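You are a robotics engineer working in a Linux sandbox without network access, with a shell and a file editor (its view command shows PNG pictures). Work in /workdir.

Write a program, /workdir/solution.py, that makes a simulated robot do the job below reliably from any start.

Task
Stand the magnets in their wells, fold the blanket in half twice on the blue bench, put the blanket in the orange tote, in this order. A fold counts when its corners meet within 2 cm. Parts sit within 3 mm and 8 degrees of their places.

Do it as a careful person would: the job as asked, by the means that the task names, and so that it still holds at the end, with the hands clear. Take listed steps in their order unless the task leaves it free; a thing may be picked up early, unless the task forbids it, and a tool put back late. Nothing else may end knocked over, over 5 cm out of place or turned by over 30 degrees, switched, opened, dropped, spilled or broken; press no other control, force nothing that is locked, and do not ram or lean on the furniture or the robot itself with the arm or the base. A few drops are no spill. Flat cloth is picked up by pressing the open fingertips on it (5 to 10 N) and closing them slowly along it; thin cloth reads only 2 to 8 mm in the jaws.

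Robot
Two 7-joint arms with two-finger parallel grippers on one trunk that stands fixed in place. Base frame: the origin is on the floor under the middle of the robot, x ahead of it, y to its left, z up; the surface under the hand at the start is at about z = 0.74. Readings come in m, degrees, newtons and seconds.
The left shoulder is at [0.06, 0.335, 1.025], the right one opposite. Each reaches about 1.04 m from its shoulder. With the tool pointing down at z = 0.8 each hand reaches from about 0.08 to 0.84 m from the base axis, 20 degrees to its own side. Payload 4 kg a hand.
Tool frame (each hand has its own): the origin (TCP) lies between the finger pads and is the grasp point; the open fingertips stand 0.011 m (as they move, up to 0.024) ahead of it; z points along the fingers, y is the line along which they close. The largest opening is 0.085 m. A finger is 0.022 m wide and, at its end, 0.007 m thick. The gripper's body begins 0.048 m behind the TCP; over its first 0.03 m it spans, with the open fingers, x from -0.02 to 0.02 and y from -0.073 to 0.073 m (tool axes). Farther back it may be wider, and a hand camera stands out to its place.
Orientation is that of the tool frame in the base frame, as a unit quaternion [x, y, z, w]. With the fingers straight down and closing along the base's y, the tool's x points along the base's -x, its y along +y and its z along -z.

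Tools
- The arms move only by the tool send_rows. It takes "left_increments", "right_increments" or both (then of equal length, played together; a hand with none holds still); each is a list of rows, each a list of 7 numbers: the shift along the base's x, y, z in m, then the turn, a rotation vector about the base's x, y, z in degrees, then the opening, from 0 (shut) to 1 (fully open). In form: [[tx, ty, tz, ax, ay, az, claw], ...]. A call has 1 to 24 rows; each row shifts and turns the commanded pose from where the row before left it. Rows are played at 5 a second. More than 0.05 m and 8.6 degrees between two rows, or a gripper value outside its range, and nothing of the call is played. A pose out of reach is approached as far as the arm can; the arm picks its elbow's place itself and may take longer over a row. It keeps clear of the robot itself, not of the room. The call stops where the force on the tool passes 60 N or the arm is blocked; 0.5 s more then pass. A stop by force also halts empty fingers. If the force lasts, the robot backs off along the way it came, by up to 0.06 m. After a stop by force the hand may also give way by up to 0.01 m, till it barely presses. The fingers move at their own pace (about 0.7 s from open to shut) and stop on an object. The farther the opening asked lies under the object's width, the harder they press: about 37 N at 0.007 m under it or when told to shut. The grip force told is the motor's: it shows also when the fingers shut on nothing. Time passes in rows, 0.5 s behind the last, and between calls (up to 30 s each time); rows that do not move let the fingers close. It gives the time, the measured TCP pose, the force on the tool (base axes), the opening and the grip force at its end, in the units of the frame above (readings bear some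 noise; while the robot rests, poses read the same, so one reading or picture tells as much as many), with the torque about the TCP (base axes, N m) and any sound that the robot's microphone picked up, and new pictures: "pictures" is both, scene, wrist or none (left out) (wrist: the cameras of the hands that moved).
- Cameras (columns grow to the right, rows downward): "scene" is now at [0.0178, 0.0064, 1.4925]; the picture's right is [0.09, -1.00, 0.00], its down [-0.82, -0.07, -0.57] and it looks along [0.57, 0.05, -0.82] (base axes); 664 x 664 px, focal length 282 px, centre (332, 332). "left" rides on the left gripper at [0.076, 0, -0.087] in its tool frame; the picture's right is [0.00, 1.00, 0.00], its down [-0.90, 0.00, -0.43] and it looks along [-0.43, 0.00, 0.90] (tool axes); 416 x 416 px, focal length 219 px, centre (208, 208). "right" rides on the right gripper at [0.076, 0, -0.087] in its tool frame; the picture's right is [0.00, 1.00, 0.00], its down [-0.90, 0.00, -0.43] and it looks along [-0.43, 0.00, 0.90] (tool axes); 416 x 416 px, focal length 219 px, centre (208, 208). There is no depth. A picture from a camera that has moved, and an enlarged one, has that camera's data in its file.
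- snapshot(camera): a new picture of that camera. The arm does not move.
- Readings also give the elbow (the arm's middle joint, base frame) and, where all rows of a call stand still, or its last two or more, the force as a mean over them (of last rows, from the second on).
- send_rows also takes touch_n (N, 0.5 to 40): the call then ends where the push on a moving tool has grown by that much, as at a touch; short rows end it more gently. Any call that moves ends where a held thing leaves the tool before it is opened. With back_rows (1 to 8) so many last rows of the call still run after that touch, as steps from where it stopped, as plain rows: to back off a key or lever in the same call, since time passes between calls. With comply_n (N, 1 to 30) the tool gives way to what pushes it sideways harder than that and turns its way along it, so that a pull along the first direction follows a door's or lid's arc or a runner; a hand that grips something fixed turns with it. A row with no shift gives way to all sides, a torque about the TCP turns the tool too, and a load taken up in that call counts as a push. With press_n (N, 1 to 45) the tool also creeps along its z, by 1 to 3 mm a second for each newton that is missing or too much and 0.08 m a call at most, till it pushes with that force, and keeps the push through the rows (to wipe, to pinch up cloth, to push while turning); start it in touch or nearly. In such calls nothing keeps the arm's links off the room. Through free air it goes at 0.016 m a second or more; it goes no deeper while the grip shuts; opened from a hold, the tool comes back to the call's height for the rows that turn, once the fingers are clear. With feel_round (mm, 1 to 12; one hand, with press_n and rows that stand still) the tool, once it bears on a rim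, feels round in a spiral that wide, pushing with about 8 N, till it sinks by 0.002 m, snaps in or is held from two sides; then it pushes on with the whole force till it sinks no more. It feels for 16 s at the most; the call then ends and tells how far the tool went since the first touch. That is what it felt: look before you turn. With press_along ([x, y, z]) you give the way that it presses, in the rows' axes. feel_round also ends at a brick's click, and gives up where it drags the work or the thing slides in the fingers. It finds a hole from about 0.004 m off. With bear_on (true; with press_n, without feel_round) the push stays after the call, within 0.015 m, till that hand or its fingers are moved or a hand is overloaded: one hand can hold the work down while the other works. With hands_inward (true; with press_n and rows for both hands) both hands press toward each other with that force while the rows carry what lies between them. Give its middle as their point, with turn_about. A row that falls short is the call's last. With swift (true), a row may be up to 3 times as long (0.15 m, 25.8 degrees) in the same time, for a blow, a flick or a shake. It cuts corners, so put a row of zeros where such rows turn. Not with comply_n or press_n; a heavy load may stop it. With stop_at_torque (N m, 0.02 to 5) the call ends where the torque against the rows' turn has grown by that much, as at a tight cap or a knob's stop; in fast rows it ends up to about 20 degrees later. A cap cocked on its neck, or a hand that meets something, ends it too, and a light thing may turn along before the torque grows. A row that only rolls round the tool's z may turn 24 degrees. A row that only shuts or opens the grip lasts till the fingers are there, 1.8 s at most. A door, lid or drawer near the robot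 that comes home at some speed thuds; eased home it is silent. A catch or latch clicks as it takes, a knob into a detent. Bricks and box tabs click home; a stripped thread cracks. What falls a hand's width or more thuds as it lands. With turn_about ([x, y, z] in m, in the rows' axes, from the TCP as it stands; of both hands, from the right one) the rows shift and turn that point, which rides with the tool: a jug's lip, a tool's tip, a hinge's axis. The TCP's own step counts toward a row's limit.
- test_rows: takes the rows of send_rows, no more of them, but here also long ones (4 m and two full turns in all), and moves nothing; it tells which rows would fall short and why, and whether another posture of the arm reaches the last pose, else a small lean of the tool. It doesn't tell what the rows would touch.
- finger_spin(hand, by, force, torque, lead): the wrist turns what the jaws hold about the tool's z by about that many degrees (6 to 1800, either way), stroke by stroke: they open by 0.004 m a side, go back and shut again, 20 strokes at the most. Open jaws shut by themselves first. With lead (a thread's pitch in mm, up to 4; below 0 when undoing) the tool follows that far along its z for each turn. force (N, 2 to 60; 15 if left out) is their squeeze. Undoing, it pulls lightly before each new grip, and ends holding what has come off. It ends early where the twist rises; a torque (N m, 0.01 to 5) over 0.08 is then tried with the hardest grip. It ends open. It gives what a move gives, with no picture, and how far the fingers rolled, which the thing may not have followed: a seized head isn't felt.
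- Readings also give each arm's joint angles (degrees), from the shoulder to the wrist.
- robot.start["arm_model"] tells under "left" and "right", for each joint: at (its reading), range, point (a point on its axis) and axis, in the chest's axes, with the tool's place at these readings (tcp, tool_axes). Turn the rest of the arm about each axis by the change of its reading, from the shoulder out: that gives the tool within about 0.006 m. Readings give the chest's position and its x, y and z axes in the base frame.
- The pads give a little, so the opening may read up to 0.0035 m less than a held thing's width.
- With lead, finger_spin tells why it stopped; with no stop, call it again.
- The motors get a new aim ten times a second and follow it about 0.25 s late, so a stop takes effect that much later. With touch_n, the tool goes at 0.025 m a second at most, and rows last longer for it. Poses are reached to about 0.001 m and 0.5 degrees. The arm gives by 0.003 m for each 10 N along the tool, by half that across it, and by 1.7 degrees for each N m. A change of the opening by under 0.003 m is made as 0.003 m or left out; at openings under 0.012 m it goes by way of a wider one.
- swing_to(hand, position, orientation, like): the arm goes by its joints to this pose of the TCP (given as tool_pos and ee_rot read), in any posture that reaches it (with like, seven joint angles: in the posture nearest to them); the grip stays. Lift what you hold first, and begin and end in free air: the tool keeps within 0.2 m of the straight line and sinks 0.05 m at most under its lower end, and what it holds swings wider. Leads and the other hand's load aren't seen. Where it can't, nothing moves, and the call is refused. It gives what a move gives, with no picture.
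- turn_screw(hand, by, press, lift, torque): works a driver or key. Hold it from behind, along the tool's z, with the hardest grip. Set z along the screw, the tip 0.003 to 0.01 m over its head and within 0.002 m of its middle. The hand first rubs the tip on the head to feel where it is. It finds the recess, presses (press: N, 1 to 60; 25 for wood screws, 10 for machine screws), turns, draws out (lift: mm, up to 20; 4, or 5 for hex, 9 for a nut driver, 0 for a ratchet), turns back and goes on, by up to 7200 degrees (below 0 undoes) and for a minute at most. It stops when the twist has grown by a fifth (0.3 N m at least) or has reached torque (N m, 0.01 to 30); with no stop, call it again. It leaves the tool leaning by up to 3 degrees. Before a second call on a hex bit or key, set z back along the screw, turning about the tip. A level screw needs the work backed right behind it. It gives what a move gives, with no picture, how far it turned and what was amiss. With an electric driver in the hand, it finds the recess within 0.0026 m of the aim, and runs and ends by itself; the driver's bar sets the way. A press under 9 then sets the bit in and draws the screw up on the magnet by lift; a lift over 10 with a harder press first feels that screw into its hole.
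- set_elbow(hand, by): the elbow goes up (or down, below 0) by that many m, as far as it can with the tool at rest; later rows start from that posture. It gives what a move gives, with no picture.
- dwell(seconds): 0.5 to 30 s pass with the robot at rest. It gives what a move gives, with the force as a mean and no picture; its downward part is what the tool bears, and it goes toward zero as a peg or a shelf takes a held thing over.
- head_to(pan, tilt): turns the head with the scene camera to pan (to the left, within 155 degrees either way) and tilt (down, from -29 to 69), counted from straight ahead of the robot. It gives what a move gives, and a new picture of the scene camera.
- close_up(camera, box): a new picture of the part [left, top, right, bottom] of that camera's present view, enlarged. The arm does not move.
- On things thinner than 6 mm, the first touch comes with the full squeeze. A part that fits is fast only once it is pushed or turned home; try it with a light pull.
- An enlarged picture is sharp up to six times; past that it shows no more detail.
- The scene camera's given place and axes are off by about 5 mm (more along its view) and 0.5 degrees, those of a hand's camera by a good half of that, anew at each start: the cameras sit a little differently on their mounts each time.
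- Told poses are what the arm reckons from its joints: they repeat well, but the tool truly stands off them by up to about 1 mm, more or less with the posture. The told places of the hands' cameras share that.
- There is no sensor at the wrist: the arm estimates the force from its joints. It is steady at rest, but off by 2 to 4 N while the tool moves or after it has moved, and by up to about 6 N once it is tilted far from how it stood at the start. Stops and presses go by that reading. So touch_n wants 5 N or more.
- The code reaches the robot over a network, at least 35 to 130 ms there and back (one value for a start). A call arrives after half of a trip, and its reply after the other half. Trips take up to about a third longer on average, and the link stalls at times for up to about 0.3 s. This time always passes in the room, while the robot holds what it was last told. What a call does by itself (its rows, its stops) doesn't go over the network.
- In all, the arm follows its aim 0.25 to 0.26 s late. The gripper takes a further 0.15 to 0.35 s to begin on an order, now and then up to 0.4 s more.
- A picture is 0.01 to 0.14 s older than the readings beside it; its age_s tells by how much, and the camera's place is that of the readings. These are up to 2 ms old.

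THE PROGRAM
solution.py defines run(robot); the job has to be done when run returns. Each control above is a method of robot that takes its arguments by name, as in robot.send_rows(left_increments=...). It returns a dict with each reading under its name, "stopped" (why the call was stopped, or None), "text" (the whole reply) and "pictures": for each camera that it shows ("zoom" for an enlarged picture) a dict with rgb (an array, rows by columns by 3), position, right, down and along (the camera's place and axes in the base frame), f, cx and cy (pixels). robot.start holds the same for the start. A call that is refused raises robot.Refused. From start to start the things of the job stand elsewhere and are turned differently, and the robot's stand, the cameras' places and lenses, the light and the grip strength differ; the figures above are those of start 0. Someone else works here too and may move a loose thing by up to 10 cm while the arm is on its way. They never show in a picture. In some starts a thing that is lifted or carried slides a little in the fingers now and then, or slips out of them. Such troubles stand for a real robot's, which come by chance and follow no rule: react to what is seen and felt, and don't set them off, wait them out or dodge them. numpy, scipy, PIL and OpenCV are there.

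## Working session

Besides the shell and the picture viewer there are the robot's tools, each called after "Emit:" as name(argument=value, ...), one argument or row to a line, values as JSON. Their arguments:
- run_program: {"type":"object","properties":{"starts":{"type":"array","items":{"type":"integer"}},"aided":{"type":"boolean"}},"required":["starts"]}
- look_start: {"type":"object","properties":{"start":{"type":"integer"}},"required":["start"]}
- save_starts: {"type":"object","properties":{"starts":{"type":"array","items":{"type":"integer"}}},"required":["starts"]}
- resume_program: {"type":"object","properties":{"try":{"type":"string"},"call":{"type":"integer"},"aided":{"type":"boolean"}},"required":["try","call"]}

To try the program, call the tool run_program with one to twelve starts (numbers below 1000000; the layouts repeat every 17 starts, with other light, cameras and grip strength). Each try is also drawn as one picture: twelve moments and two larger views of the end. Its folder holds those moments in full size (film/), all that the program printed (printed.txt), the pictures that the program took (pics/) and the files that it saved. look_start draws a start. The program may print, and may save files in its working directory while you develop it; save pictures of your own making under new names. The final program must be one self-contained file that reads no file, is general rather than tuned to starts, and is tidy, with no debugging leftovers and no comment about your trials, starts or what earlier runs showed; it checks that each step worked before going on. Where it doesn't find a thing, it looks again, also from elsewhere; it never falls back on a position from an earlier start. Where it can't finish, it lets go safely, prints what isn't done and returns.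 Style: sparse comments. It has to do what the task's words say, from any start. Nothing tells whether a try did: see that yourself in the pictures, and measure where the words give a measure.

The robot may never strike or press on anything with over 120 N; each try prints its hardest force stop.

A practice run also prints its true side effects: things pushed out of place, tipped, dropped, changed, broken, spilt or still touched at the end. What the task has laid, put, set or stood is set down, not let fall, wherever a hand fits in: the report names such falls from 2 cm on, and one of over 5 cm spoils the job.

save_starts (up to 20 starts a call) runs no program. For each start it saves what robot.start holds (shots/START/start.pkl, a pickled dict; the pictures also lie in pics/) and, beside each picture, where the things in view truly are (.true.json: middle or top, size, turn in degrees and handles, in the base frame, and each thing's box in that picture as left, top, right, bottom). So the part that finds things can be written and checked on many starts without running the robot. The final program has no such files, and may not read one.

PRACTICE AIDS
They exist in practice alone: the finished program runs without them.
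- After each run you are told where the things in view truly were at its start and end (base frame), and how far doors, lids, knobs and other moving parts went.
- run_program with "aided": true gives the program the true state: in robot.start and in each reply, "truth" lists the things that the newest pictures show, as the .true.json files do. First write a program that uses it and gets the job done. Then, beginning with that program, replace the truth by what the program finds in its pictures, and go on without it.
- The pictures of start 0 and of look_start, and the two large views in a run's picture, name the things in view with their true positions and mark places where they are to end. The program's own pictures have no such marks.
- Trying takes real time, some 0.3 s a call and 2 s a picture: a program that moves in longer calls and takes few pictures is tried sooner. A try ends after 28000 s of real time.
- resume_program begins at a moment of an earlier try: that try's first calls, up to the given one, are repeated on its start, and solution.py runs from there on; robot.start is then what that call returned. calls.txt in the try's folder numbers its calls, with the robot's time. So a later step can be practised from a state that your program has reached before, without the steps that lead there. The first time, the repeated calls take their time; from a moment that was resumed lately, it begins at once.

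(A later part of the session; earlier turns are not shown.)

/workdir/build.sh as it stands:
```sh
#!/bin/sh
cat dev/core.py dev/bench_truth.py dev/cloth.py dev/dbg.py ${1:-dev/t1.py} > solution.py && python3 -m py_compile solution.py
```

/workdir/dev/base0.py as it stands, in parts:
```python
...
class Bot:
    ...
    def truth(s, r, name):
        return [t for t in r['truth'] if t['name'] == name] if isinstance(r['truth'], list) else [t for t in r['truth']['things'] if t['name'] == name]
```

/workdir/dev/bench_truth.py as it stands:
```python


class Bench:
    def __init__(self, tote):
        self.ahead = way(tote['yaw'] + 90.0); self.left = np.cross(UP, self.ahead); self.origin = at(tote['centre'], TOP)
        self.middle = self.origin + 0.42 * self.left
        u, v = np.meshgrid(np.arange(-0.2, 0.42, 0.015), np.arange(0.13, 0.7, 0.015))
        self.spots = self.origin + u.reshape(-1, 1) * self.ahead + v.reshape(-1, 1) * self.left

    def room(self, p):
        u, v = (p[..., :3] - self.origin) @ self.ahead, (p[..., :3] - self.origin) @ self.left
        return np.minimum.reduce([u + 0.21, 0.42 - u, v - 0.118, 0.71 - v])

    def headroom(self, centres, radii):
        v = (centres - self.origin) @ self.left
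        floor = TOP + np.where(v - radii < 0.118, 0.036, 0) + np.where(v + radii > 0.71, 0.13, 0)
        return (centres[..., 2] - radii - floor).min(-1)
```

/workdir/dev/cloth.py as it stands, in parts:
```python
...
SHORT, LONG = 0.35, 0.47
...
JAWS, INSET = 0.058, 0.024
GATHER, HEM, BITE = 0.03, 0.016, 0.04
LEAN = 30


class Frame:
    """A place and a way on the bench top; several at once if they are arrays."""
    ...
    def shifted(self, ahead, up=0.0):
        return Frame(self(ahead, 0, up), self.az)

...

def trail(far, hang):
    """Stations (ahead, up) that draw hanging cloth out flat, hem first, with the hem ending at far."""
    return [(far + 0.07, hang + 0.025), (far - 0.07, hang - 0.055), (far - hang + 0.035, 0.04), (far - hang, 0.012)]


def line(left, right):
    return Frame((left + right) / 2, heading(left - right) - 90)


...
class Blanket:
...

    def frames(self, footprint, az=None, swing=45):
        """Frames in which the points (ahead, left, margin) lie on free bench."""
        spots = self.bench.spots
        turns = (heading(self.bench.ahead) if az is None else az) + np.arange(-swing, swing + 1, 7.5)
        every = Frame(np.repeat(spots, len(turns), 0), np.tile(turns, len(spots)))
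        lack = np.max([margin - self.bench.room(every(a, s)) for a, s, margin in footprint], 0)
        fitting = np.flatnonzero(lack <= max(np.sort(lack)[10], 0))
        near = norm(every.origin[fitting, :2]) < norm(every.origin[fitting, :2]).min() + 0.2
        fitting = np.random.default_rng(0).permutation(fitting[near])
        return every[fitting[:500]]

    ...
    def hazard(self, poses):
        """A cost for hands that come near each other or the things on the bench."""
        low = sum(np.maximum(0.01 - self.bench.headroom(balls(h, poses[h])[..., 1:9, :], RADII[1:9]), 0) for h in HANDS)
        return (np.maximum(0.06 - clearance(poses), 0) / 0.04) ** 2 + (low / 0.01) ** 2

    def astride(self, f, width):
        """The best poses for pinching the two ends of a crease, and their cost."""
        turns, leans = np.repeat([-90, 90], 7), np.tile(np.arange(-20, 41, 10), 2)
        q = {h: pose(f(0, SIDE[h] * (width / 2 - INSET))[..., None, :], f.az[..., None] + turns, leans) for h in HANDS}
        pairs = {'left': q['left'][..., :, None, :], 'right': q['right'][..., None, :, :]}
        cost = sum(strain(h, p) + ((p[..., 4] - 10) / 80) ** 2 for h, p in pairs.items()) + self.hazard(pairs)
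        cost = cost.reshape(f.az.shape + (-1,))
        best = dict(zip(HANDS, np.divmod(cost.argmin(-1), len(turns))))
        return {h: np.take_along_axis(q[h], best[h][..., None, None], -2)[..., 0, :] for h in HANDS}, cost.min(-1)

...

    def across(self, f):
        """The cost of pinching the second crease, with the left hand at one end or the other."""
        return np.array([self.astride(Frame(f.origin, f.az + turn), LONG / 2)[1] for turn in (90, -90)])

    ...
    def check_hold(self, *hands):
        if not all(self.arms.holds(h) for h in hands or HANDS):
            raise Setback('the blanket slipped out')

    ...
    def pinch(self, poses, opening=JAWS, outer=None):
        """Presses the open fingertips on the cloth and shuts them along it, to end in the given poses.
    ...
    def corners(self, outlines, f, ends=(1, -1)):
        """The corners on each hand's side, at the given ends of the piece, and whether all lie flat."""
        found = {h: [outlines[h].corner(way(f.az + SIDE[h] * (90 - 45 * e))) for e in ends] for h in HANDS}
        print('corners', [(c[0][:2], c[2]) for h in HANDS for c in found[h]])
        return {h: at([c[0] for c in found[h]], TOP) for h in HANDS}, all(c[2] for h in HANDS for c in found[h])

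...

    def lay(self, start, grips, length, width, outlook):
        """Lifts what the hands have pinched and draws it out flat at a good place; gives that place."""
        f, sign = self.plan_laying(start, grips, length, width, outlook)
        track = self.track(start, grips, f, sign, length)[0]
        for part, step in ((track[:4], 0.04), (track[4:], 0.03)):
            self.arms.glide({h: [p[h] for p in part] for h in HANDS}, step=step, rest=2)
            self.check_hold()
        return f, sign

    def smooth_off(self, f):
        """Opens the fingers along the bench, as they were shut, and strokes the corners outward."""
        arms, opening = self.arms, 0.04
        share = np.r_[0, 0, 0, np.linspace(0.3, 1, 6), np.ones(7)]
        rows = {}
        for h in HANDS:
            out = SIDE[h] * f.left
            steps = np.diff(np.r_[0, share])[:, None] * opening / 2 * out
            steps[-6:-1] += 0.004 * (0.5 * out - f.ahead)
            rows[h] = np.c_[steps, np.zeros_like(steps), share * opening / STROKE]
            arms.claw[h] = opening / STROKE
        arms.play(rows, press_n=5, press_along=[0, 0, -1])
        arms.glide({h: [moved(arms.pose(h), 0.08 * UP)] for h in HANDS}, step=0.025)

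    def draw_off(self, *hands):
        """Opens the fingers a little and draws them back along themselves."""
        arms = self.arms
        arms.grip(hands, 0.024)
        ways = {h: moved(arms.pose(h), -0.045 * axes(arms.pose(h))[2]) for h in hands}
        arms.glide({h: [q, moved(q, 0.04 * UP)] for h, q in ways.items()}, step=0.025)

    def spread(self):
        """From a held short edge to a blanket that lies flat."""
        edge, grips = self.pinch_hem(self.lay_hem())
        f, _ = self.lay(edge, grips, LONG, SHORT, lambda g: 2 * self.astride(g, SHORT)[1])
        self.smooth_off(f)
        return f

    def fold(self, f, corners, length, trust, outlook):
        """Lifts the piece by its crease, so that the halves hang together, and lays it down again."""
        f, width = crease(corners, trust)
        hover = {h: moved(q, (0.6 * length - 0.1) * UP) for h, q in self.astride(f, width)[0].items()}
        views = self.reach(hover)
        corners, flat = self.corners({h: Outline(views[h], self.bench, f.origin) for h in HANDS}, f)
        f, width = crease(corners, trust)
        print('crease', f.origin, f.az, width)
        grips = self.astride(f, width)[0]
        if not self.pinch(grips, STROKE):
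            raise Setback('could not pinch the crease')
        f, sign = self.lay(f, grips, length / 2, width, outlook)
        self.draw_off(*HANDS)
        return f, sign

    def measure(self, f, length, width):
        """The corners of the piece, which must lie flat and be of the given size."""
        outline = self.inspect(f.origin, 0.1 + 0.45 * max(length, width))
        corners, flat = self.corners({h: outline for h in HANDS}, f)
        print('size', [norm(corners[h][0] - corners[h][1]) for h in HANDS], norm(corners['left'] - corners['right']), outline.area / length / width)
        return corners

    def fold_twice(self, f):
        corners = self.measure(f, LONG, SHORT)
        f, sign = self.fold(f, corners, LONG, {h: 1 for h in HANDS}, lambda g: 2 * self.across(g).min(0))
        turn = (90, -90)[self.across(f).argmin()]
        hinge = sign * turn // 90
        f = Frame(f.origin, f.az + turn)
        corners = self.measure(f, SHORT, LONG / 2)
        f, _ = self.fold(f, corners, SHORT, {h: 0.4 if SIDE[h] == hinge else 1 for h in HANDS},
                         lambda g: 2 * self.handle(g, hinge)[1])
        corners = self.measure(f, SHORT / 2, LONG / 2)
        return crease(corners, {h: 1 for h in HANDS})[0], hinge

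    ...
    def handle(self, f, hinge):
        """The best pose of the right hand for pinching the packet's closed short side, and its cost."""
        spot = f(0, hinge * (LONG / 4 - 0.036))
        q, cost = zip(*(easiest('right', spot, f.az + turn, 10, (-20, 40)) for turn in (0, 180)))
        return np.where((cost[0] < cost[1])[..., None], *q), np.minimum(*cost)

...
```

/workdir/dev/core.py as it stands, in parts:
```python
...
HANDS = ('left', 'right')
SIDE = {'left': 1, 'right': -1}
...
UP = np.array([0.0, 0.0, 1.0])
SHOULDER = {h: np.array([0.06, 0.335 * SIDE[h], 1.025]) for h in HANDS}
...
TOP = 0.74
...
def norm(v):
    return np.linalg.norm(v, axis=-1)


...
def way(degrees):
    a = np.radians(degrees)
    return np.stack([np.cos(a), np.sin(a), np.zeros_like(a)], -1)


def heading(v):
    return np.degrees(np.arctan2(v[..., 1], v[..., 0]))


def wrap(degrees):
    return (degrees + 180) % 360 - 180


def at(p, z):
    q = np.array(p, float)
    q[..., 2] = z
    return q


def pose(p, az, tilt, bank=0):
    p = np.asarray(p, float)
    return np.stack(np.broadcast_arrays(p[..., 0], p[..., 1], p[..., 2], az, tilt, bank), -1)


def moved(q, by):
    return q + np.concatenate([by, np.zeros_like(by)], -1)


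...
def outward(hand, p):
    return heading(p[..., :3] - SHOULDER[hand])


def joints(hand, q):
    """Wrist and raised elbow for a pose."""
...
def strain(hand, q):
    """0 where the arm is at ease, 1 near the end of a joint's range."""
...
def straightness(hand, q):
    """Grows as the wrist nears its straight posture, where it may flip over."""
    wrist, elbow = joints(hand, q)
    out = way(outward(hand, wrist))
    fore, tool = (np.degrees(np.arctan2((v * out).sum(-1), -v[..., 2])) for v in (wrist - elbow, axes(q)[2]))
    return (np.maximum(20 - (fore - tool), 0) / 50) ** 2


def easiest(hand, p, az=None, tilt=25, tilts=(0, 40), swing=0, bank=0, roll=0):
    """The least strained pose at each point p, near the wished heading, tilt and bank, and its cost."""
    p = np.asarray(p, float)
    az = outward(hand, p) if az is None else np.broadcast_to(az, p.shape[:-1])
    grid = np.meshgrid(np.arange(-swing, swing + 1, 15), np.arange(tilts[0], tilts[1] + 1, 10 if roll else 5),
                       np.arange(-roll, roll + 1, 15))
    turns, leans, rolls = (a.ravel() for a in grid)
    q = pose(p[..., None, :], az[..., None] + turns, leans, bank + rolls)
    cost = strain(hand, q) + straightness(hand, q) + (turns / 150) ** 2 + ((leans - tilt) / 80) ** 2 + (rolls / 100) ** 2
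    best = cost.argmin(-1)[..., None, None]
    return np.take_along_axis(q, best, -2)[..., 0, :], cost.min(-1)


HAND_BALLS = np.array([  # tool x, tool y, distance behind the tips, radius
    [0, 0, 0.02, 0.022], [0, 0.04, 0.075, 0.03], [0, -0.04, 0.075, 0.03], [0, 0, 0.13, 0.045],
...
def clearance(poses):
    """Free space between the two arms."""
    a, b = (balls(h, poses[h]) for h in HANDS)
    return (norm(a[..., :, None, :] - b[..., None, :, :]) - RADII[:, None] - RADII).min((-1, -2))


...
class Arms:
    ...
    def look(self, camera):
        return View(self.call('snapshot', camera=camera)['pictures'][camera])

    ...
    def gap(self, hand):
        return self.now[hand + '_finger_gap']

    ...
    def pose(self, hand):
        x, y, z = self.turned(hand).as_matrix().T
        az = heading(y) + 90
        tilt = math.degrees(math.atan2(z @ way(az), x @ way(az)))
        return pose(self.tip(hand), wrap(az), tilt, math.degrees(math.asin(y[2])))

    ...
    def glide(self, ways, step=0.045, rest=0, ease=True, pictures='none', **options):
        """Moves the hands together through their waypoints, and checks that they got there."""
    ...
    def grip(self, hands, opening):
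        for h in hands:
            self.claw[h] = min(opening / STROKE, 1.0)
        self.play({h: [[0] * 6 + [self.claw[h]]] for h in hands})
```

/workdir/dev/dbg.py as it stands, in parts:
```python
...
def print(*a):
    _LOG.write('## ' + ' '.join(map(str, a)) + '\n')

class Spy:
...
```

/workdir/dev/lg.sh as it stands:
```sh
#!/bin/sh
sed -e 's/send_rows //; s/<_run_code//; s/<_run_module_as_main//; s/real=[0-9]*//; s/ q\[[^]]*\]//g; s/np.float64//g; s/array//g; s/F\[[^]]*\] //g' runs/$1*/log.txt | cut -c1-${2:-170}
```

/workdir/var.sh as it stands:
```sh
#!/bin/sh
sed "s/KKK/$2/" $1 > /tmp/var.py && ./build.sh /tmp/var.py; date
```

```bash
cd /workdir && sh dev/lg.sh 027 200 | head -80
```

```text
[1] snapshot look t=None  scene
     c [[0.335, -0.123, 0.741], [0.327, 0.223, 0.741], [0.792, 0.247, 0.741], [0.807, -0.102, 0.741]] open 0.99 top 0.753
## {'opening': 0.065, 'inset': 0.024, 'mode': 'edge', 'shift': 0.0, 'release': 'sweep', 'second': True}
[2] reach<fold t=284.4  right+left | l [0.558 0.211 0.799] gap 0.0853 g0.0 | r [ 0.571 -0.089  0.8  ] gap 0.0853 g0.0
## BEFORE [[3, 4], [-3, 1]]
[3] pinch<fold t=286.0   | l [0.559 0.211 0.743] gap 0.0653 g0.1 | r [ 0.571 -0.088  0.743] gap 0.0653 g0.0
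[4] pinch<fold t=291.9   | l [0.561 0.21  0.743] gap 0.0024 g30.9 | r [ 0.572 -0.087  0.743] gap 0.0024 g31.0
     c [[0.37, -0.122, 0.741], [0.363, 0.226, 0.741], [0.764, 0.249, 0.741], [0.775, -0.105, 0.741]] open 0.86 top 0.77
[5] pinch<fold t=293.2   | l [0.559 0.211 0.761] gap 0.0024 g30.7 | r [ 0.572 -0.088  0.763] gap 0.0024 g30.6
     c [[0.372, -0.121, 0.741], [0.356, 0.222, 0.741], [0.766, 0.244, 0.742], [0.771, -0.106, 0.741]] open 0.86 top 0.788
[6] snapshot look<fold t=None  left
[7] snapshot look<fold t=None  right
     c [[0.373, -0.121, 0.741], [0.356, 0.222, 0.741], [0.766, 0.244, 0.742], [0.771, -0.106, 0.741]] open 0.85 top 0.788
## PINCH (ahead half longer, lateral) [[6, 4], [-2, -2]] [0.0024, 0.0024]
[8] fold t=297.5   | l [0.27  0.235 0.988] gap 0.0024 g31.1 | r [ 0.27  -0.065  0.988] gap 0.0024 g30.2
     c [[0.257, -0.088, 0.781], [0.26, 0.252, 0.78], [0.269, 0.258, 0.77], [0.265, -0.093, 0.785]] open 0.05 top 1.013
## HANG [[9, 6, 30, 40], [8, -5, 45, 41]]
[9] fold t=302.7   | l [0.548 0.235 0.755] gap 0.0024 g30.5 | r [ 0.548 -0.065  0.755] gap 0.0027 g31.3
     c [[0.349, -0.094, 0.741], [0.341, 0.251, 0.741], [0.343, 0.263, 0.741], [0.358, -0.092, 0.741]] open 0.46 top 0.78
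## LAID (ahead half minus other) [[2, 12, 1, 1], [9, 2, 1, 1]] [0.0024, 0.0027]
[10] grip<fold t=304.1   | l [0.548 0.235 0.755] gap 0.0265 g0.1 | r [ 0.548 -0.065  0.755] gap 0.0255 g0.1
     c [[0.348, -0.095, 0.741], [0.343, 0.25, 0.741], [0.345, 0.261, 0.741], [0.358, -0.093, 0.741]] open 0.49 top 0.78
[11] fold t=306.4   | l [0.588 0.235 0.835] gap 0.0265 g0.1 | r [ 0.588 -0.065  0.835] gap 0.0255 g0.0
## FREE [[2, 11, 1, 1], [10, 2, 1, 1]] 0.757
[12] swing_to swing<reach<inspect t=310.4   | l [0.533 0.495 1.06 ] gap 0.0265 g0.1
[13] reach<inspect t=313.9   | r [ 0.556 -0.276  1.06 ] gap 0.0847 g0.0
[14] reach<inspect t=317.0  right+left | l [0.392 0.126 1.   ] gap 0.0853 g0.0 | r [ 0.557 -0.276  1.06 ] gap 0.0847 g0.1
## corners [(([ 0.587, -0.086]), True), (([0.574, 0.271]), True), (([ 0.349, -0.091]), True), (([0.345, 0.26 ]), True)]
[15] reach<fold t=320.1   | l [0.534 0.495 1.06 ] gap 0.0853 g0.1
[16] reach<fold t=320.8   | r [ 0.557 -0.276  1.06 ] gap 0.0847 g0.0
[17] reach<fold t=324.3  right+left | l [0.557 0.088 0.8  ] gap 0.0853 g0.1 | r [0.372 0.082 0.8  ] gap 0.0847 g0.1
## BEFORE [[-5, 2], [8, -6]]
[18] pinch<fold t=325.8   | l [0.557 0.088 0.742] gap 0.0653 g0.2 | r [0.373 0.082 0.743] gap 0.0649 g0.7
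[19] pinch<fold t=336.0   | l [0.558 0.087 0.743] gap 0.0082 g7.4 | r [0.374 0.083 0.748] gap 0.0119 g28.9
     c [[0.35, -0.068, 0.742], [0.336, 0.213, 0.741], [0.337, 0.224, 0.741], [0.358, -0.066, 0.741]] open 0.42 top 0.769
[20] pinch<fold t=337.6   | l [0.557 0.088 0.761] gap 0.0041 g31.1 | r [0.373 0.081 0.766] gap 0.0112 g27.6
     c [[0.356, -0.071, 0.742], [0.332, 0.212, 0.741], [0.332, 0.223, 0.741], [0.364, -0.069, 0.741]] open 0.42 top 0.784
[21] snapshot look<fold t=None  left
[22] snapshot look<fold t=None  right
## PINCH (ahead half longer, lateral) [[7, 22], [20, 14]] [0.0041, 0.0112]
[23] fold t=342.7   | l [0.27  0.176 0.928] gap 0.0041 g30.8 | r [ 0.27  -0.006  0.928] gap 0.0041 g30.8
     c [[0.276, -0.025, 0.776], [0.268, -0.038, 0.783], [0.281, -0.038, 0.763], [0.275, -0.012, 0.763]] open 0.06 top 0.95
## HANG [[-6, 26, 23, 23], [8, 13, 36, 43]]
## Traceback (most recent call last):
  File "solution.py", line 996, in run
    g = fold(f, width, SHORT, [(3, 2), (0, 1)])
  File "solution.py", line 980, in fold
    arms.glide({h: [poses(g)[h] for g in st[1:]] for h in HANDS}, step=0.025)
    ~~~~~~~~~~^^^^^^^^^^^^^^^^^^^^^^^^^^^^^^^^^^^^^^^^^^^^^^^^^^^^^^^^^^^^^^^
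  File "solution.py", line 277, in glide
    raise Setback('the arms would meet')
<run_path>.Setback: the arms would meet

[24] snapshot look t=None  scene
```

```bash
cd /workdir && python3 dev/mont.py v/m.png 3 416 runs/027_start1/pics/140_left.png runs/027_start1/pics/143_left.png runs/027_start1/pics/143_right.png runs/027_start1/pics/148_left.png runs/027_start1/pics/149_right.png runs/027_start1/pics/151_scene.png; cat dev/mont.py; ls runs/027_start1/film; sed -n 399,440p dev/cloth_old.py
```

```text
import sys
from PIL import Image, ImageDraw
def mont(files, out, cols=4, size=480):
    rows=(len(files)+cols-1)//cols
    W=Image.new('RGB',(cols*size,rows*size))
    for i,f in enumerate(files):
        im=Image.open(f).convert('RGB'); im.thumbnail((size,size)) if max(im.size)>size else None
        k=size/max(im.size); im=im.resize((int(im.size[0]*k),int(im.size[1]*k)),Image.LANCZOS)
        ImageDraw.Draw(im).text((4,4),f.split('/')[-1],fill='red')
        W.paste(im,((i%cols)*size,(i//cols)*size))
    W.save(out)
if __name__=='__main__':
    mont(sys.argv[4:],sys.argv[1],int(sys.argv[2]),int(sys.argv[3]))
00_279s.png
01_282s.png
02_282s.png
03_297s.png
04_297s.png
05_314s.png
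06_314s.png
07_336s.png
08_336s.png
09_343s.png
10_343s.png
11_343s.png
    def fold_first(self, corners):
        f, arms = self.crease, self.arms
        for _ in range(3):
            reply = arms.glide({h: [self.eye(h, corners[h], 0.1, f.az)] for h in HANDS}, pictures='wrist')
            corners, _ = self.far_corners(reply['pictures'])
            edge, width = self.edge(corners), norm(corners['left'] - corners['right'])
            if self.pinch(self.edge_poses(edge, width), outer={h: SIDE[h] * edge.left for h in HANDS}):
                break
            arms.grip(HANDS, JAWS)
        else:
            raise Setback('could not pinch the corners')
        arms.glide({h: [moved(arms.pose(h), 0.1 * UP)] for h in HANDS})
        corners, flat = self.spread(width - 2 * BITE, LONG - INSET)
        edge = self.edge(corners)
        path = [self.edge_poses(edge, width, up, 0.012 - up) for up in (0.22, 0.05)]
        reply = arms.glide({h: [p[h] for p in path] for h in HANDS}, step=0.025, pictures='wrist')
        self.check_hold()
        corners, flat = self.far_corners(reply['pictures'])
        edge = self.edge(corners)
        path = [self.edge_poses(edge, width, up, ahead) for up, ahead in ((0.02, -0.004), (0.011, 0.002))]
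        arms.glide({h: [p[h] for p in path] for h in HANDS}, step=0.015)
        self.check_hold()
        self.let_go({h: SIDE[h] * edge.left for h in HANDS})
        reply = arms.glide({h: [self.eye(h, corners[h], 0.1, f.az)] for h in HANDS}, pictures='wrist')
        return corners
```

View /workdir/v/m.png

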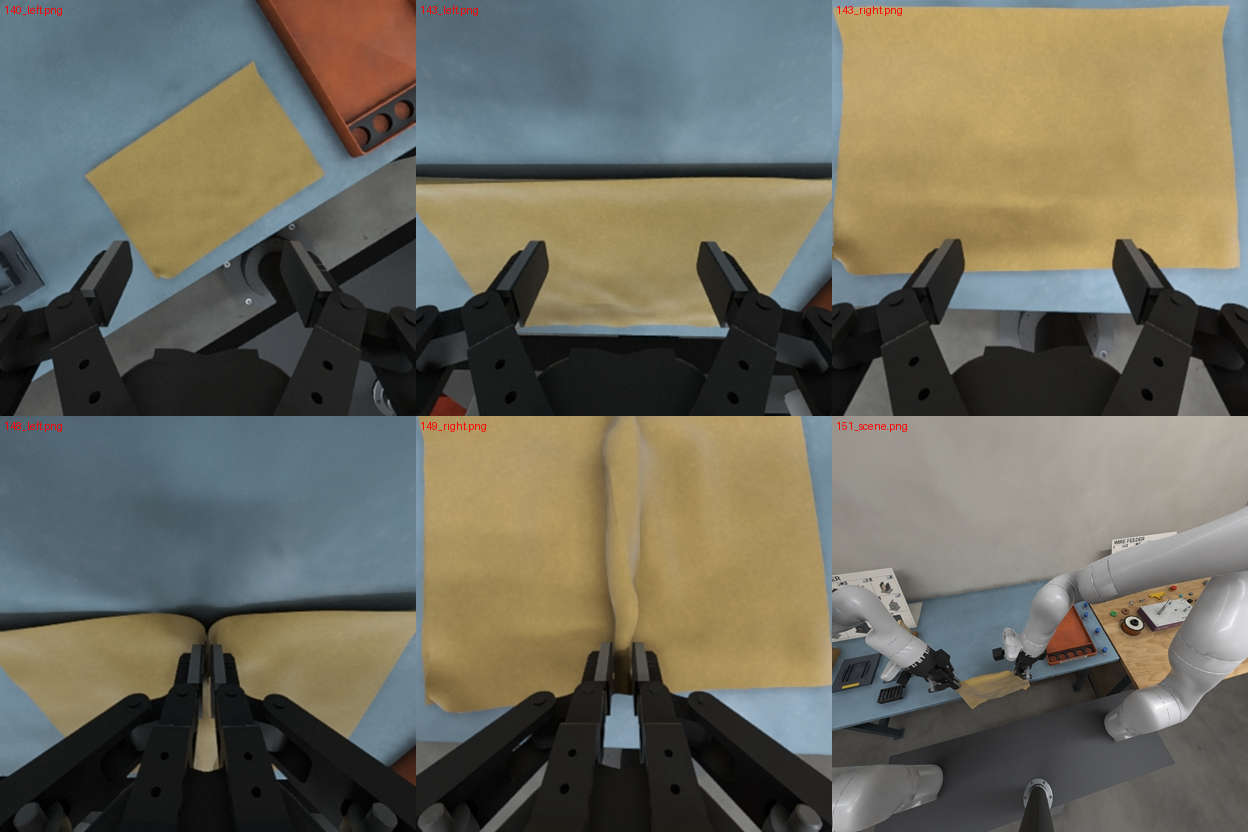

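```bash
cd /workdir && cp dev/cloth.py dev/cloth_v2.py && python3 - <<'EOF'
import re
s=open('dev/core.py').read()
old=s[s.index("def easiest("):s.index("HAND_BALLS =")]
new='''def choices(hand, p, az=None, tilt=25, tilts=(0, 40), swing=0, roll=0):
    """Poses at each point p round the wished heading and tilt, and their costs."""
    p = np.asarray(p, float)
    az = outward(hand, p) if az is None else np.broadcast_to(az, p.shape[:-1])
    grid = np.meshgrid(np.arange(-swing, swing + 1, 15), np.arange(tilts[0], tilts[1] + 1, 10 if roll else 5),
                       np.arange(-roll, roll + 1, 15))
    turns, leans, rolls = (a.ravel() for a in grid)
    q = pose(p[..., None, :], az[..., None] + turns, leans, rolls)
    return q, strain(hand, q) + straightness(hand, q) + (turns / 150) ** 2 + ((leans - tilt) / 80) ** 2 + (rolls / 70) ** 2


def pick(poses, index):
    return np.take_along_axis(poses, index[..., None, None], -2)[..., 0, :]


def easiest(hand, p, *wishes, **freedom):
    """The least strained of the choices, and its cost."""
    q, cost = choices(hand, p, *wishes, **freedom)
    return pick(q, cost.argmin(-1)), cost.min(-1)


'''
s=s.replace(old,new)
open('dev/core.py','w').write(s)

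s=open('dev/cloth.py').read()
s=s.replace("LEAN = 30\n","")
old=s[s.index("def trail("):s.index("def line(")]
new='''def trail(hang, over_edge=False):
    """Stations (ahead of where the hem ends, up) that draw hanging cloth out flat."""
    if over_edge:
        return [(-0.07, hang + 0.04), (-0.07, 0.04), (-0.01, 0.03), (hang, 0.015)]
    return [(-0.07, hang + 0.025), (0.07, hang - 0.055), (hang - 0.035, 0.04), (hang, 0.012)]


'''
s=s.replace(old,new)
old=s[s.index("    def astride("):s.index("    def across(")]
new='''    def pair(self, options):
        """The best of both hands' choices taken together, and its cost."""
        (a, left), (b, right) = (options[h] for h in HANDS)
        cost = left[..., :, None] + right[..., None, :] + self.hazard({'left': a[..., :, None, :], 'right': b[..., None, :, :]})
        cost = cost.reshape(left.shape[:-1] + (-1,))
        i, j = np.divmod(cost.argmin(-1), right.shape[-1])
        return {'left': pick(a, i), 'right': pick(b, j)}, cost.min(-1)

    def astride(self, f, width):
        """The best poses for pinching the two ends of a crease, and their cost."""
        turns, leans = np.repeat([-90, 90], 7), np.tile(np.arange(-20, 41, 10), 2)
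        q = {h: pose(f(0, SIDE[h] * (width / 2 - INSET))[..., None, :], f.az[..., None] + turns, leans) for h in HANDS}
        return self.pair({h: (q[h], strain(h, q[h]) + ((leans - 10) / 80) ** 2) for h in HANDS})

    def track(self, start, grips, f, sign, length, over_edge):
        """Both hands' choices on the way that lifts the held line and lays the piece down in the frames f."""
        width = norm(grips['left'][:3] - grips['right'][:3])
        by_hem = length > 0.6 * LONG
        hang = length - (HEM if by_hem else GATHER)
        stations = [f.shifted(sign * (a - length / 2), up) for a, up in trail(hang, over_edge)]
        lift = [Frame(at(start.origin + s * (stations[0].origin - start.origin), TOP + r * (hang + 0.045)),
                      start.az + s * (f.az - start.az)) for s, r in ((0.1, 0.5), (0.3, 1), (0.65, 1))]
        for g in lift + stations:
            up = g.origin[..., 2].max() - TOP
            leeway = 15 * int(up / 0.028)
            freedom = {'swing': min(leeway, 45), 'roll': min(leeway, 15)} if by_hem else {'roll': min(leeway + 15, 30)}
            yield {h: choices(h, g(0, SIDE[h] * width / 2), q[3] + g.az - start.az, q[4] + 60 * up * by_hem,
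                              (-20, 40 + 100 * up), **freedom) for h, q in grips.items()}

    def plan_laying(self, start, grips, length, width, outlook):
        """Where to lay the hanging piece down, which way to draw it, and whether over the bench's edge."""
        f = self.frames([(a * length / 2, s * width / 2, 0.02) for s in (1, -1) for a in (1, -1)], start.az, 60)
        ways = [(f, -1, False)]
        if length < 0.6 * LONG:
            edge = self.bench.edge(width / 2 + 0.02).shifted(0.03 + length / 2)
            ways += [(f, 1, False), (Frame(edge.origin, start.az + wrap(edge.az - start.az)), 1, True)]
        plans = []
        for f, sign, over_edge in ways:
            cost = outlook(f) + norm(f.origin - start.origin) + abs(f.az - start.az) / 300 - 4 * over_edge
            for options in self.track(start, grips, f, sign, length, over_edge):
                poses = {h: pick(q, c.argmin(-1)) for h, (q, c) in options.items()}
                cost = cost + sum(c.min(-1) for _, c in options.values()) + np.minimum(self.hazard(poses), 1)
            plans.append((cost.min(), f[cost.argmin()], sign, over_edge))
        print('laying', [(round(c, 1), f.origin[:2], float(f.az), s, e) for c, f, s, e in plans])
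        return min(plans, key=lambda plan: plan[0])[1:]

'''
s=s.replace(old,new)
old=s[s.index("    def lay(self"):s.index("    def smooth_off(")]
new='''    def lay(self, start, grips, length, width, outlook):
        """Lifts what the hands have pinched and draws it out flat at a good place; gives that place and the way."""
        f, sign, over_edge = self.plan_laying(start, grips, length, width, outlook)
        track = [self.pair(options)[0] for options in self.track(start, grips, f, sign, length, over_edge)]
        for part, step, rest in ((track[:4], 0.04, 3), (track[4:], 0.028, 0)):
            self.arms.glide({h: [p[h] for p in part] for h in HANDS}, step=step, rest=rest)
            self.check_hold()
        return f, sign

'''
s=s.replace(old,new)
old=s[s.index("    def draw_off("):s.index("    def spread(")]
new='''    def sweep_off(self, hands, ahead):
        """Opens the fingers a little and brushes the gathered cloth down ahead of them."""
        arms = self.arms
        arms.grip(hands, 0.026)
        steps = (0.008 * UP, 0.008 * UP + 0.035 * ahead, 0.08 * UP + 0.04 * ahead)
        arms.glide({h: [moved(arms.pose(h), d) for d in steps] for h in hands}, step=0.02)

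'''
s=s.replace(old,new)
s=s.replace("""        self.draw_off(*HANDS)
        return f, sign""","""        self.sweep_off(HANDS, sign * f.ahead)
        return f, sign""")
s=s.replace("hinge = sign * turn // 90","hinge = -sign * turn // 90")
open('dev/cloth.py','w').write(s)

s=open('dev/bench_truth.py').read()
s+='''
    def edge(self, margin):
        v = np.arange(0.118 + margin, 0.71 - margin, 0.01)[:, None]
        return Frame(self.origin - 0.21 * self.ahead + v * self.left, np.full(len(v), heading(self.ahead)))
'''
open('dev/bench_truth.py','w').write(s)
EOF
cat > dev/chk_plan.py <<'EOF'
import sys, json, time, pickle
src=''.join(open('/workdir/dev/'+f).read() for f in ('core.py','bench_truth.py','cloth.py'))
exec(src)
np.set_printoptions(precision=2,suppress=True,linewidth=200,legacy='1.25')
def show(tr):
    for h in HANDS: print('      ',h[0],' '.join('%.2f(%d,%d,%d)'%(norm(joints(h,p[h])[0]-SHOULDER[h]),wrap(p[h][3]-outward(h,joints(h,p[h])[0])),p[h][4],p[h][5]) for p in tr))
    print('       clr',np.array([clearance(p) for p in tr]))
for s in map(int,sys.argv[1:] or [0,2,3,4,5,1,7,9,14,15]):
    T={t['name']:t for t in (lambda d: d if isinstance(d,list) else d['things'])(json.load(open(f'/workdir/shots/{s}/pics/000_scene.true.json')))}
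    bench=Bench(T['tote']); t=time.time()
    print('=====',s)
    b=Blanket(None,bench)
    uv=lambda p: np.array([(p-bench.origin)@bench.ahead,(p-bench.origin)@bench.left])
    H=heading(bench.ahead)
    def lay(name,e,gr,L,W,out):
        f,sign,oe=b.plan_laying(e,gr,L,W,out)
        print('  ',name,uv(f.origin),f.az-H,sign,oe,'%.1fs'%(time.time()-t)); show([gr]+[b.pair(o)[0] for o in b.track(e,gr,f,sign,L,oe)])
        return f,sign
    e=b.stage.shifted(HEM)
    gr={h: easiest(h, e(0,SIDE[h]*(SHORT/2-BITE)), e.az, 20, (10, 40))[0] for h in HANDS}
    print('  stage',uv(b.stage.origin),b.stage.az-H)
    f,_=lay('sheet',e,gr,LONG,SHORT,lambda g: 2 * b.astride(g, SHORT)[1])
    g,sign=lay('fold1',f,b.astride(f,SHORT)[0],LONG/2,SHORT,lambda f: 2*b.across(f).min(0))
    turn=(90,-90)[b.across(g).argmin()]; hinge=-sign*turn//90
    k=Frame(g.origin,g.az+turn)
    lay('fold2',k,b.astride(k,LONG/2)[0],SHORT/2,LONG/2,lambda f: 2*b.handle(f,hinge)[1])
EOF
python3 dev/chk_plan.py 1 2 4 9
```

```text
===== 1
stage 0.1830106483451954
  stage [-0.09  0.51] -22.5
laying [(0.6, array([0.59, 0.12]), -7.5, -1, False)]
   sheet [0.07 0.39] -7.5 -1 False 2.3s
       l 0.38(-29,10,0) 0.46(-28,20,0) 0.59(-25,40,0) 0.62(-11,50,0) 0.63(0,70,0) 0.63(1,40,0) 0.38(1,0,0) 0.37(1,-5,0)
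       r 0.54(-87,20,0) 0.59(-86,30,0) 0.63(-64,50,0) 0.61(-40,60,0) 0.64(-17,70,0) 0.63(-45,50,0) 0.43(-66,20,0) 0.41(-70,20,0)
       clr [0.13 0.12 0.15 0.15 0.15 0.13 0.13 0.13]
laying [(0.6, array([0.47, 0.09]), -7.5, -1, False), (0.3, array([0.58, 0.12]), -7.5, 1, False), (-3.4, array([0.46, 0.09]), 0.0, 1, True)]
   fold1 [-0.06  0.35] 0.0 1 True 10.2s
       l 0.56(-96,10,0) 0.55(-95,10,0) 0.54(-93,10,0) 0.44(-87,10,0) 0.36(-79,10,0) 0.34(-62,-10,15) 0.36(-83,10,15) 0.49(-85,10,0)
       r 0.56(56,10,0) 0.56(55,10,0) 0.56(54,10,0) 0.48(51,10,0) 0.42(44,10,0) 0.35(37,0,0) 0.35(51,10,0) 0.53(66,10,0)
       clr [0.14 0.14 0.14 0.14 0.14 0.07 0.14 0.14]
laying [(0.3, array([0.47, 0.11]), -82.5, -1, False), (0.9, array([0.5 , 0.05]), -30.0, 1, False), (-3.1, array([0.43, 0.18]), 0.0, 1, True)]
   fold2 [-0.09  0.45] 0.0 1 True 11.0s
       l 0.60(24,-10,0) 0.59(31,-10,0) 0.55(44,-10,0) 0.43(67,-10,0) 0.37(90,-10,-15) 0.38(90,-10,-30) 0.36(90,-10,-15) 0.43(90,-10,0)
       r 0.44(-71,30,0) 0.42(-63,30,0) 0.40(-44,30,0) 0.35(-3,30,0) 0.38(39,30,0) 0.38(34,20,0) 0.43(53,30,-15) 0.50(58,30,0)
       clr [0.07 0.07 0.07 0.07 0.08 0.07 0.07 0.07]
===== 2
stage 0.7447009569841241
  stage [-0.15  0.39] -7.5
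laying [(7.7, array([0.71, 0.31]), -15.0, -1, False)]
   sheet [0.09 0.37] -15.0 -1 False 1.5s
       l 0.40(-25,10,0) 0.49(-26,20,0) 0.62(-27,40,0) 0.63(-2,60,0) 0.69(-1,80,0) 0.62(-5,60,0) 0.48(-35,10,0) 0.45(-37,10,0)
       r 0.61(-68,20,0) 0.63(-74,40,0) 0.62(-33,60,0) 0.64(0,70,0) 0.72(5,80,15) 0.65(-24,70,0) 0.62(-64,30,0) 0.65(-83,30,0)
       clr [0.13 0.13 0.17 0.18 0.18 0.16 0.13 0.09]
laying [(1.5, array([0.56, 0.28]), 0.0, -1, False), (0.7, array([0.57, 0.28]), 7.5, 1, False), (-2.3, array([0.56, 0.25]), 0.0, 1, True)]
   fold1 [-0.06  0.31] 0.0 1 True 10.0s
       l 0.64(79,30,0) 0.62(81,30,0) 0.60(86,30,0) 0.50(95,30,0) 0.42(99,20,0) 0.40(104,30,-15) 0.39(105,30,0) 0.59(99,30,0)
       r 0.65(44,30,0) 0.60(48,40,0) 0.63(46,30,0) 0.55(48,30,0) 0.48(49,30,0) 0.45(44,20,0) 0.49(49,20,0) 0.64(65,30,0)
       clr [0.1  0.13 0.1  0.1  0.13 0.08 0.07 0.1 ]
laying [(3.5, array([0.56, 0.22]), -90.0, -1, False), (4.7, array([0.63, 0.2 ]), -97.5, 1, False), (-1.0, array([0.53, 0.19]), 0.0, 1, True)]
   fold2 [-0.09  0.26] 0.0 1 True 10.8s
       l 0.54(9,10,0) 0.52(9,10,15) 0.53(37,10,0) 0.51(57,-10,0) 0.39(99,0,0) 0.42(105,10,-15) 0.38(97,0,0) 0.53(89,-10,0)
       r 0.61(-71,40,0) 0.56(-62,40,0) 0.48(-41,40,0) 0.45(5,30,0) 0.41(54,40,0) 0.43(59,40,-15) 0.49(63,40,-15) 0.59(63,30,0)
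       clr [0.05 0.06 0.06 0.07 0.07 0.06 0.08 0.07]
===== 4
stage 183.1085828496398
  stage [-0.09  0.31] 30.0
laying [(21.1, array([ 0.63, -0.31]), 45.0, -1, False)]
   sheet [-0.    0.45] 90.0 -1 False 1.8s
       l 0.63(40,20,0) 0.60(51,40,0) 0.61(46,60,0) 0.62(42,60,0) 0.64(39,60,0) 0.64(51,50,0) 0.67(105,-10,15) 0.74(102,-20,0)
       r 0.36(5,10,0) 0.44(7,20,0) 0.58(16,40,0) 0.63(10,50,0) 0.66(8,70,0) 0.63(16,50,0) 0.56(70,10,0) 0.54(74,10,0)
       clr [0.13 0.13 0.15 0.16 0.14 0.14 0.15 0.13]
laying [(11.7, array([ 0.65, -0.33]), 90.0, -1, False), (2.7, array([ 0.6 , -0.36]), -7.5, 1, False), (112.6, array([ 0.52, -0.34]), -45.0, 1, True)]
   fold1 [0.01 0.39] 37.5 1 False 9.4s
       l 0.60(4,20,0) 0.60(-1,20,0) 0.63(-12,20,0) 0.62(-32,20,0) 0.62(-51,20,0) 0.63(-54,20,-15) 0.63(-55,20,-30) 0.70(-68,40,-15)
       r 0.60(-45,20,0) 0.60(-49,20,0) 0.60(-59,20,0) 0.52(-75,20,0) 0.44(-91,20,0) 0.52(-90,20,0) 0.60(-90,20,0) 0.63(-90,20,0)
       clr [0.11 0.11 0.11 0.11 0.11 0.11 0.12 0.16]
laying [(0.5, array([ 0.61, -0.39]), 45.0, -1, False), (0.6, array([ 0.6, -0.4]), 37.5, 1, False), (21.5, array([ 0.5 , -0.32]), -45.0, 1, True)]
   fold2 [0.04 0.37] 90.0 -1 False 10.1s
       l 0.70(62,40,0) 0.62(53,40,15) 0.62(47,50,0) 0.62(21,40,0) 0.61(-3,40,0) 0.61(10,40,0) 0.62(13,40,0) 0.62(16,40,0)
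       r 0.58(-4,10,0) 0.60(-8,10,0) 0.60(-19,20,0) 0.65(-25,10,-15) 0.62(-46,20,-15) 0.61(-38,10,0) 0.58(-35,10,0) 0.55(-32,10,0)
       clr [0.05 0.06 0.06 0.06 0.05 0.06 0.06 0.06]
===== 9
stage 0.17549417935688572
  stage [-0.03  0.49] 0.0
laying [(0.5, array([ 0.54, -0.08]), 7.5, -1, False)]
   sheet [0.07 0.43] 7.5 -1 False 1.2s
       l 0.40(34,10,0) 0.48(36,20,0) 0.60(41,40,0) 0.63(39,50,0) 0.63(16,60,0) 0.63(42,40,0) 0.40(62,10,0) 0.38(67,10,0)
       r 0.38(-27,10,0) 0.46(-27,20,0) 0.58(-25,40,0) 0.60(-14,50,0) 0.64(-5,60,0) 0.59(-6,40,0) 0.36(-22,0,15) 0.36(-8,-10,0)
       clr [0.13 0.13 0.13 0.13 0.15 0.13 0.08 0.13]
laying [(0.4, array([ 0.47, -0.08]), 7.5, -1, False), (0.3, array([ 0.51, -0.1 ]), 7.5, 1, False), (-3.1, array([ 0.41, -0.09]), 0.0, 1, True)]
   fold1 [-0.06  0.42] 0.0 1 True 8.5s
       l 0.50(-57,10,0) 0.50(-56,10,0) 0.51(-54,10,0) 0.45(-47,10,0) 0.40(-36,10,0) 0.38(-41,0,15) 0.36(-38,0,0) 0.49(-63,10,0)
       r 0.51(92,10,0) 0.50(91,10,0) 0.50(89,10,0) 0.41(85,10,0) 0.35(60,0,0) 0.34(74,0,-30) 0.35(63,-10,-15) 0.44(85,10,0)
       clr [0.14 0.14 0.14 0.14 0.11 0.09 0.07 0.14]
laying [(0.2, array([ 0.45, -0.1 ]), 90.0, -1, False), (0.4, array([ 0.44, -0.04]), 75.0, 1, False), (-2.9, array([ 0.38, -0.26]), 0.0, 1, True)]
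   fold2 [-0.09  0.26] 0.0 1 True 9.3s
       l 0.44(78,30,0) 0.42(70,30,0) 0.41(53,30,0) 0.38(15,30,0) 0.42(-25,30,0) 0.42(-22,20,0) 0.45(-29,20,0) 0.50(-48,30,0)
       r 0.56(-25,-10,0) 0.54(-31,-10,0) 0.50(-43,-10,0) 0.38(-59,-10,0) 0.34(-61,-20,15) 0.34(-67,-20,30) 0.33(-66,-20,15) 0.39(-78,-10,0)
       clr [0.07 0.07 0.07 0.07 0.1  0.09 0.07 0.07]
```

```bash
cd /workdir && sed -i 's|(rolls / 70) \*\* 2|(rolls / 45) ** 2|' dev/core.py && sed -i 's|return every\[fitting\[:500\]\]|return every[fitting[:count]]|; s|def frames(self, footprint, az=None, swing=45):|def frames(self, footprint, az=None, swing=45, count=500):|; s|for s in (1, -1) for a in (1, -1)\], start.az, 60)|for s in (1, -1) for a in (1, -1)], start.az, 60,\n                        400 if length > 0.6 * LONG else 120)|' dev/cloth.py && cat > dev/t9.py <<'EOF'

def run(robot):
    robot = Spy(robot)
    try:
        arms = Arms(robot)
        arms.look('scene')
        bench = Bench(dict(centre=[0.52,-0.265,0.756], yaw=-90))
        b = Blanket.__new__(Blanket); b.arms, b.bench = arms, bench
        O = dict(opening=0.05, inset=0.028, aim=0.0, tilts=(0, 25))
        O.update(KKK); print(O)
        mm = lambda x: np.round(1000 * np.array(x)).astype(int).tolist()
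        def state(name):
            c = robot.corners(); print(name, mm(c - c.mean(0)), 'worst', mm(max(norm(p - q) for p in c for q in c)), [arms.gap(h) for h in HANDS], robot.truth['blanket']['top_z'])
        f = line(np.array([0.557, 0.088, TOP]), np.array([0.373, 0.082, TOP])).shifted(O['aim'])
        grips = {h: pose(f(0, SIDE[h] * (0.116 - O['inset'])), f.az + 90, t) for h, t in zip(HANDS, O['tilts'])}
        b.pinch(grips, O['opening'])
        print('gaps', [arms.gap(h) for h in HANDS])
        g, sign = b.lay(f, grips, SHORT / 2, LONG / 2, lambda g: 5 * norm(g.origin - [0.43, 0.1, TOP]))
        state('LAID')
        b.sweep_off(HANDS, sign * g.ahead)
        state('FREE')
        arms.look('left'); arms.look('right')
        b.measure(g, SHORT / 2, LONG / 2)
    except Exception:
        print(_tb.format_exc())
        arms.look('scene')
EOF
./var.sh dev/t9.py "{}"
```

```text
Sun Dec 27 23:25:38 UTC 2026
```

Emit:
resume_program(
  try="027_start1",
  call=109,
  aided=true,
)

```text
start 1: the program ran to its end; ended at 361 s after 13 calls; force stops 0; side effects: none; picture: runs/033_start1/film.png
truly, at the start (base frame, m): magnet middle [0.575, -0.422, 0.757], turned 58.0 degrees; magnet middle [0.352, -0.42, 0.757], turned 84.0 degrees; magnet middle [0.464, -0.437, 0.757], turned -59.0 degrees; magnet middle [0.646, -0.451, 0.757], turned -143.0 degrees; magnet middle [0.78, -0.303, 0.757], turned -150.0 degrees; blanket middle [0.621, 0.149, 0.76], its own corners [[0.463, 0.176, 0.741], [0.582, 0.106, 0.741], [0.682, 0.225, 0.746], [0.626, 0.102, 0.741]], 23% lying open; blue bench top [0.625, 0.234, 0.74], turned 90.0 degrees; orange tote top [0.548, -0.265, 0.744], turned -90.0 degrees; spool washer middle [0.56, -0.585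, 0.745], turned -90.0 degrees; small wire spool middle [0.45, -0.628, 0.769], turned -90.0 degrees; tote middle [0.52, -0.265, 0.756], turned -90.0 degrees; brake disc middle [0.56, -0.66, 0.745], turned -90.0 degrees; brake spring middle [0.61, -0.725, 0.75], turned -90.0 degrees; wing nut middle [0.61, -0.795, 0.75], turned -90.0 degrees
truly, at the end (base frame, m): magnet middle [0.575, -0.422, 0.757], turned 58.0 degrees; magnet middle [0.352, -0.42, 0.757], turned 84.0 degrees; magnet middle [0.464, -0.437, 0.757], turned -59.0 degrees; magnet middle [0.646, -0.451, 0.757], turned -143.0 degrees; magnet middle [0.78, -0.303, 0.757], turned -150.0 degrees; blanket middle [0.414, 0.042, 0.744], its own corners [[0.332, -0.072, 0.741], [0.347, -0.07, 0.745], [0.323, -0.069, 0.744], [0.332, -0.07, 0.743]], 27% lying open; blue bench top [0.625, 0.234, 0.74], turned 90.0 degrees; orange tote top [0.548, -0.265, 0.744], turned -90.0 degrees; tote middle [0.52, -0.265, 0.756], turned -90.0 degrees; fire grate middle [0.38, 0.5, 0.752], turned 0.0 degrees
```

```bash
cd /workdir; sh dev/lg.sh 033 220; ls runs/033*/pics; tail -8 runs/033*/calls.txt
```

```text
[1] snapshot look t=None  scene
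     c [[0.348, -0.095, 0.741], [0.343, 0.25, 0.741], [0.345, 0.261, 0.741], [0.358, -0.093, 0.741]] open 0.51 top 0.757
## {'opening': 0.05, 'inset': 0.028, 'aim': 0.0, 'tilts': (0, 25)}
[2] pinch t=326.1   | l [0.553 0.088 0.745] gap 0.0503 g0.0 | r [0.378 0.082 0.746] gap 0.05 g0.0
[3] pinch t=336.6   | l [0.554 0.088 0.742] gap 0.0054 g4.7 | r [0.379 0.084 0.747] gap 0.0041 g4.6
     c [[0.347, -0.074, 0.741], [0.345, 0.23, 0.741], [0.347, 0.242, 0.741], [0.355, -0.072, 0.741]] open 0.46 top 0.763
[4] pinch t=337.8   | l [0.553 0.088 0.762] gap 0.0051 g4.7 | r [0.379 0.082 0.767] gap 0.0041 g4.4
     c [[0.346, -0.076, 0.741], [0.343, 0.226, 0.741], [0.344, 0.238, 0.741], [0.355, -0.074, 0.741]] open 0.45 top 0.78
## gaps [0.0051, 0.0041]
## laying [((6.5), ([0.56 , 0.285]), -80.63232116056584, -1, False), ((7.4), ([0.485, 0.105]), -95.63232116056584, 1, False), ((2.1), ([0.428, 0.05 ]), -1.4210854715202004e-14, 1, True)]
[5] lay t=343.1   | l [0.271 0.138 0.925] gap 0.0051 g3.6 | r [ 0.27  -0.037  0.925] gap 0.0037 g3.8
     c [[0.28, -0.071, 0.764], [0.261, -0.054, 0.769], [0.278, -0.068, 0.759], [0.279, -0.067, 0.763]] open 0.06 top 0.942
[6] lay t=346.8   | l [0.485 0.138 0.754] gap 0.0051 g3.5 | r [ 0.485 -0.038  0.755] gap 0.0037 g3.4
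     c [[0.332, -0.072, 0.741], [0.332, -0.062, 0.746], [0.323, -0.07, 0.743], [0.332, -0.07, 0.743]] open 0.25 top 0.769
## LAID [[2, -3, -2], [2, 7, 3], [-7, -2, 0], [2, -2, 0]] worst 12 [0.0051, 0.0037] 0.769
[7] grip<sweep_off t=348.0   | l [0.485 0.139 0.755] gap 0.0265 g0.1 | r [ 0.485 -0.038  0.755] gap 0.0255 g0.0
     c [[0.331, -0.071, 0.741], [0.332, -0.061, 0.746], [0.323, -0.069, 0.743], [0.331, -0.069, 0.743]] open 0.26 top 0.763
[8] sweep_off t=350.3   | l [0.525 0.138 0.835] gap 0.0265 g0.0 | r [ 0.525 -0.038  0.835] gap 0.0255 g0.1
     c [[0.332, -0.072, 0.741], [0.347, -0.07, 0.745], [0.323, -0.069, 0.744], [0.332, -0.07, 0.743]] open 0.27 top 0.762
## FREE [[-2, -2, -2], [13, 0, 2], [-11, 1, 1], [-2, 0, 0]] worst 24 [0.0265, 0.0255] 0.762
[9] snapshot look t=None  left
[10] snapshot look t=None  right
[11] reach<inspect<measure t=354.0   | l [0.533 0.495 1.059] gap 0.0847 g0.1
[12] swing_to swing<reach<inspect t=357.7   | r [ 0.557 -0.276  1.06 ] gap 0.0255 g0.0
[13] reach<inspect<measure t=361.0  right+left | l [0.364 0.099 0.946] gap 0.0847 g0.0 | r [ 0.556 -0.276  1.06 ] gap 0.0853 g0.1
## corners [(([0.509, 0.162]), True), (([0.33 , 0.162]), True), (([ 0.51 , -0.079]), True), (([ 0.327, -0.066]), False)]
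## size [(0.17903229472432694), (0.18345734138641256)] [0.242 0.228] 1.0789604863221887
145_left.json
145_left.png
145_right.json
145_right.png
146_scene.json
146_scene.png
155_left.json
155_left.png
156_right.json
156_right.png
159_left.json
159_left.png
159_right.json
159_right.png
115 346.8 s send_rows
116 348.0 s send_rows
117 350.3 s send_rows
118 350.4 s snapshot
119 350.4 s snapshot
120 354.0 s send_rows
121 357.7 s swing_to
122 361.0 s send_rows
```

```bash
cd /workdir && python3 dev/mont.py v/m.png 3 520 runs/033_start1/pics/155_left.png runs/033_start1/pics/156_right.png runs/033_start1/pics/159_left.png; ls runs/033_start1/film
```

```text
00_321s.png
01_321s.png
02_324s.png
03_324s.png
04_324s.png
05_324s.png
06_343s.png
07_343s.png
08_343s.png
09_343s.png
10_361s.png
11_361s.png
```

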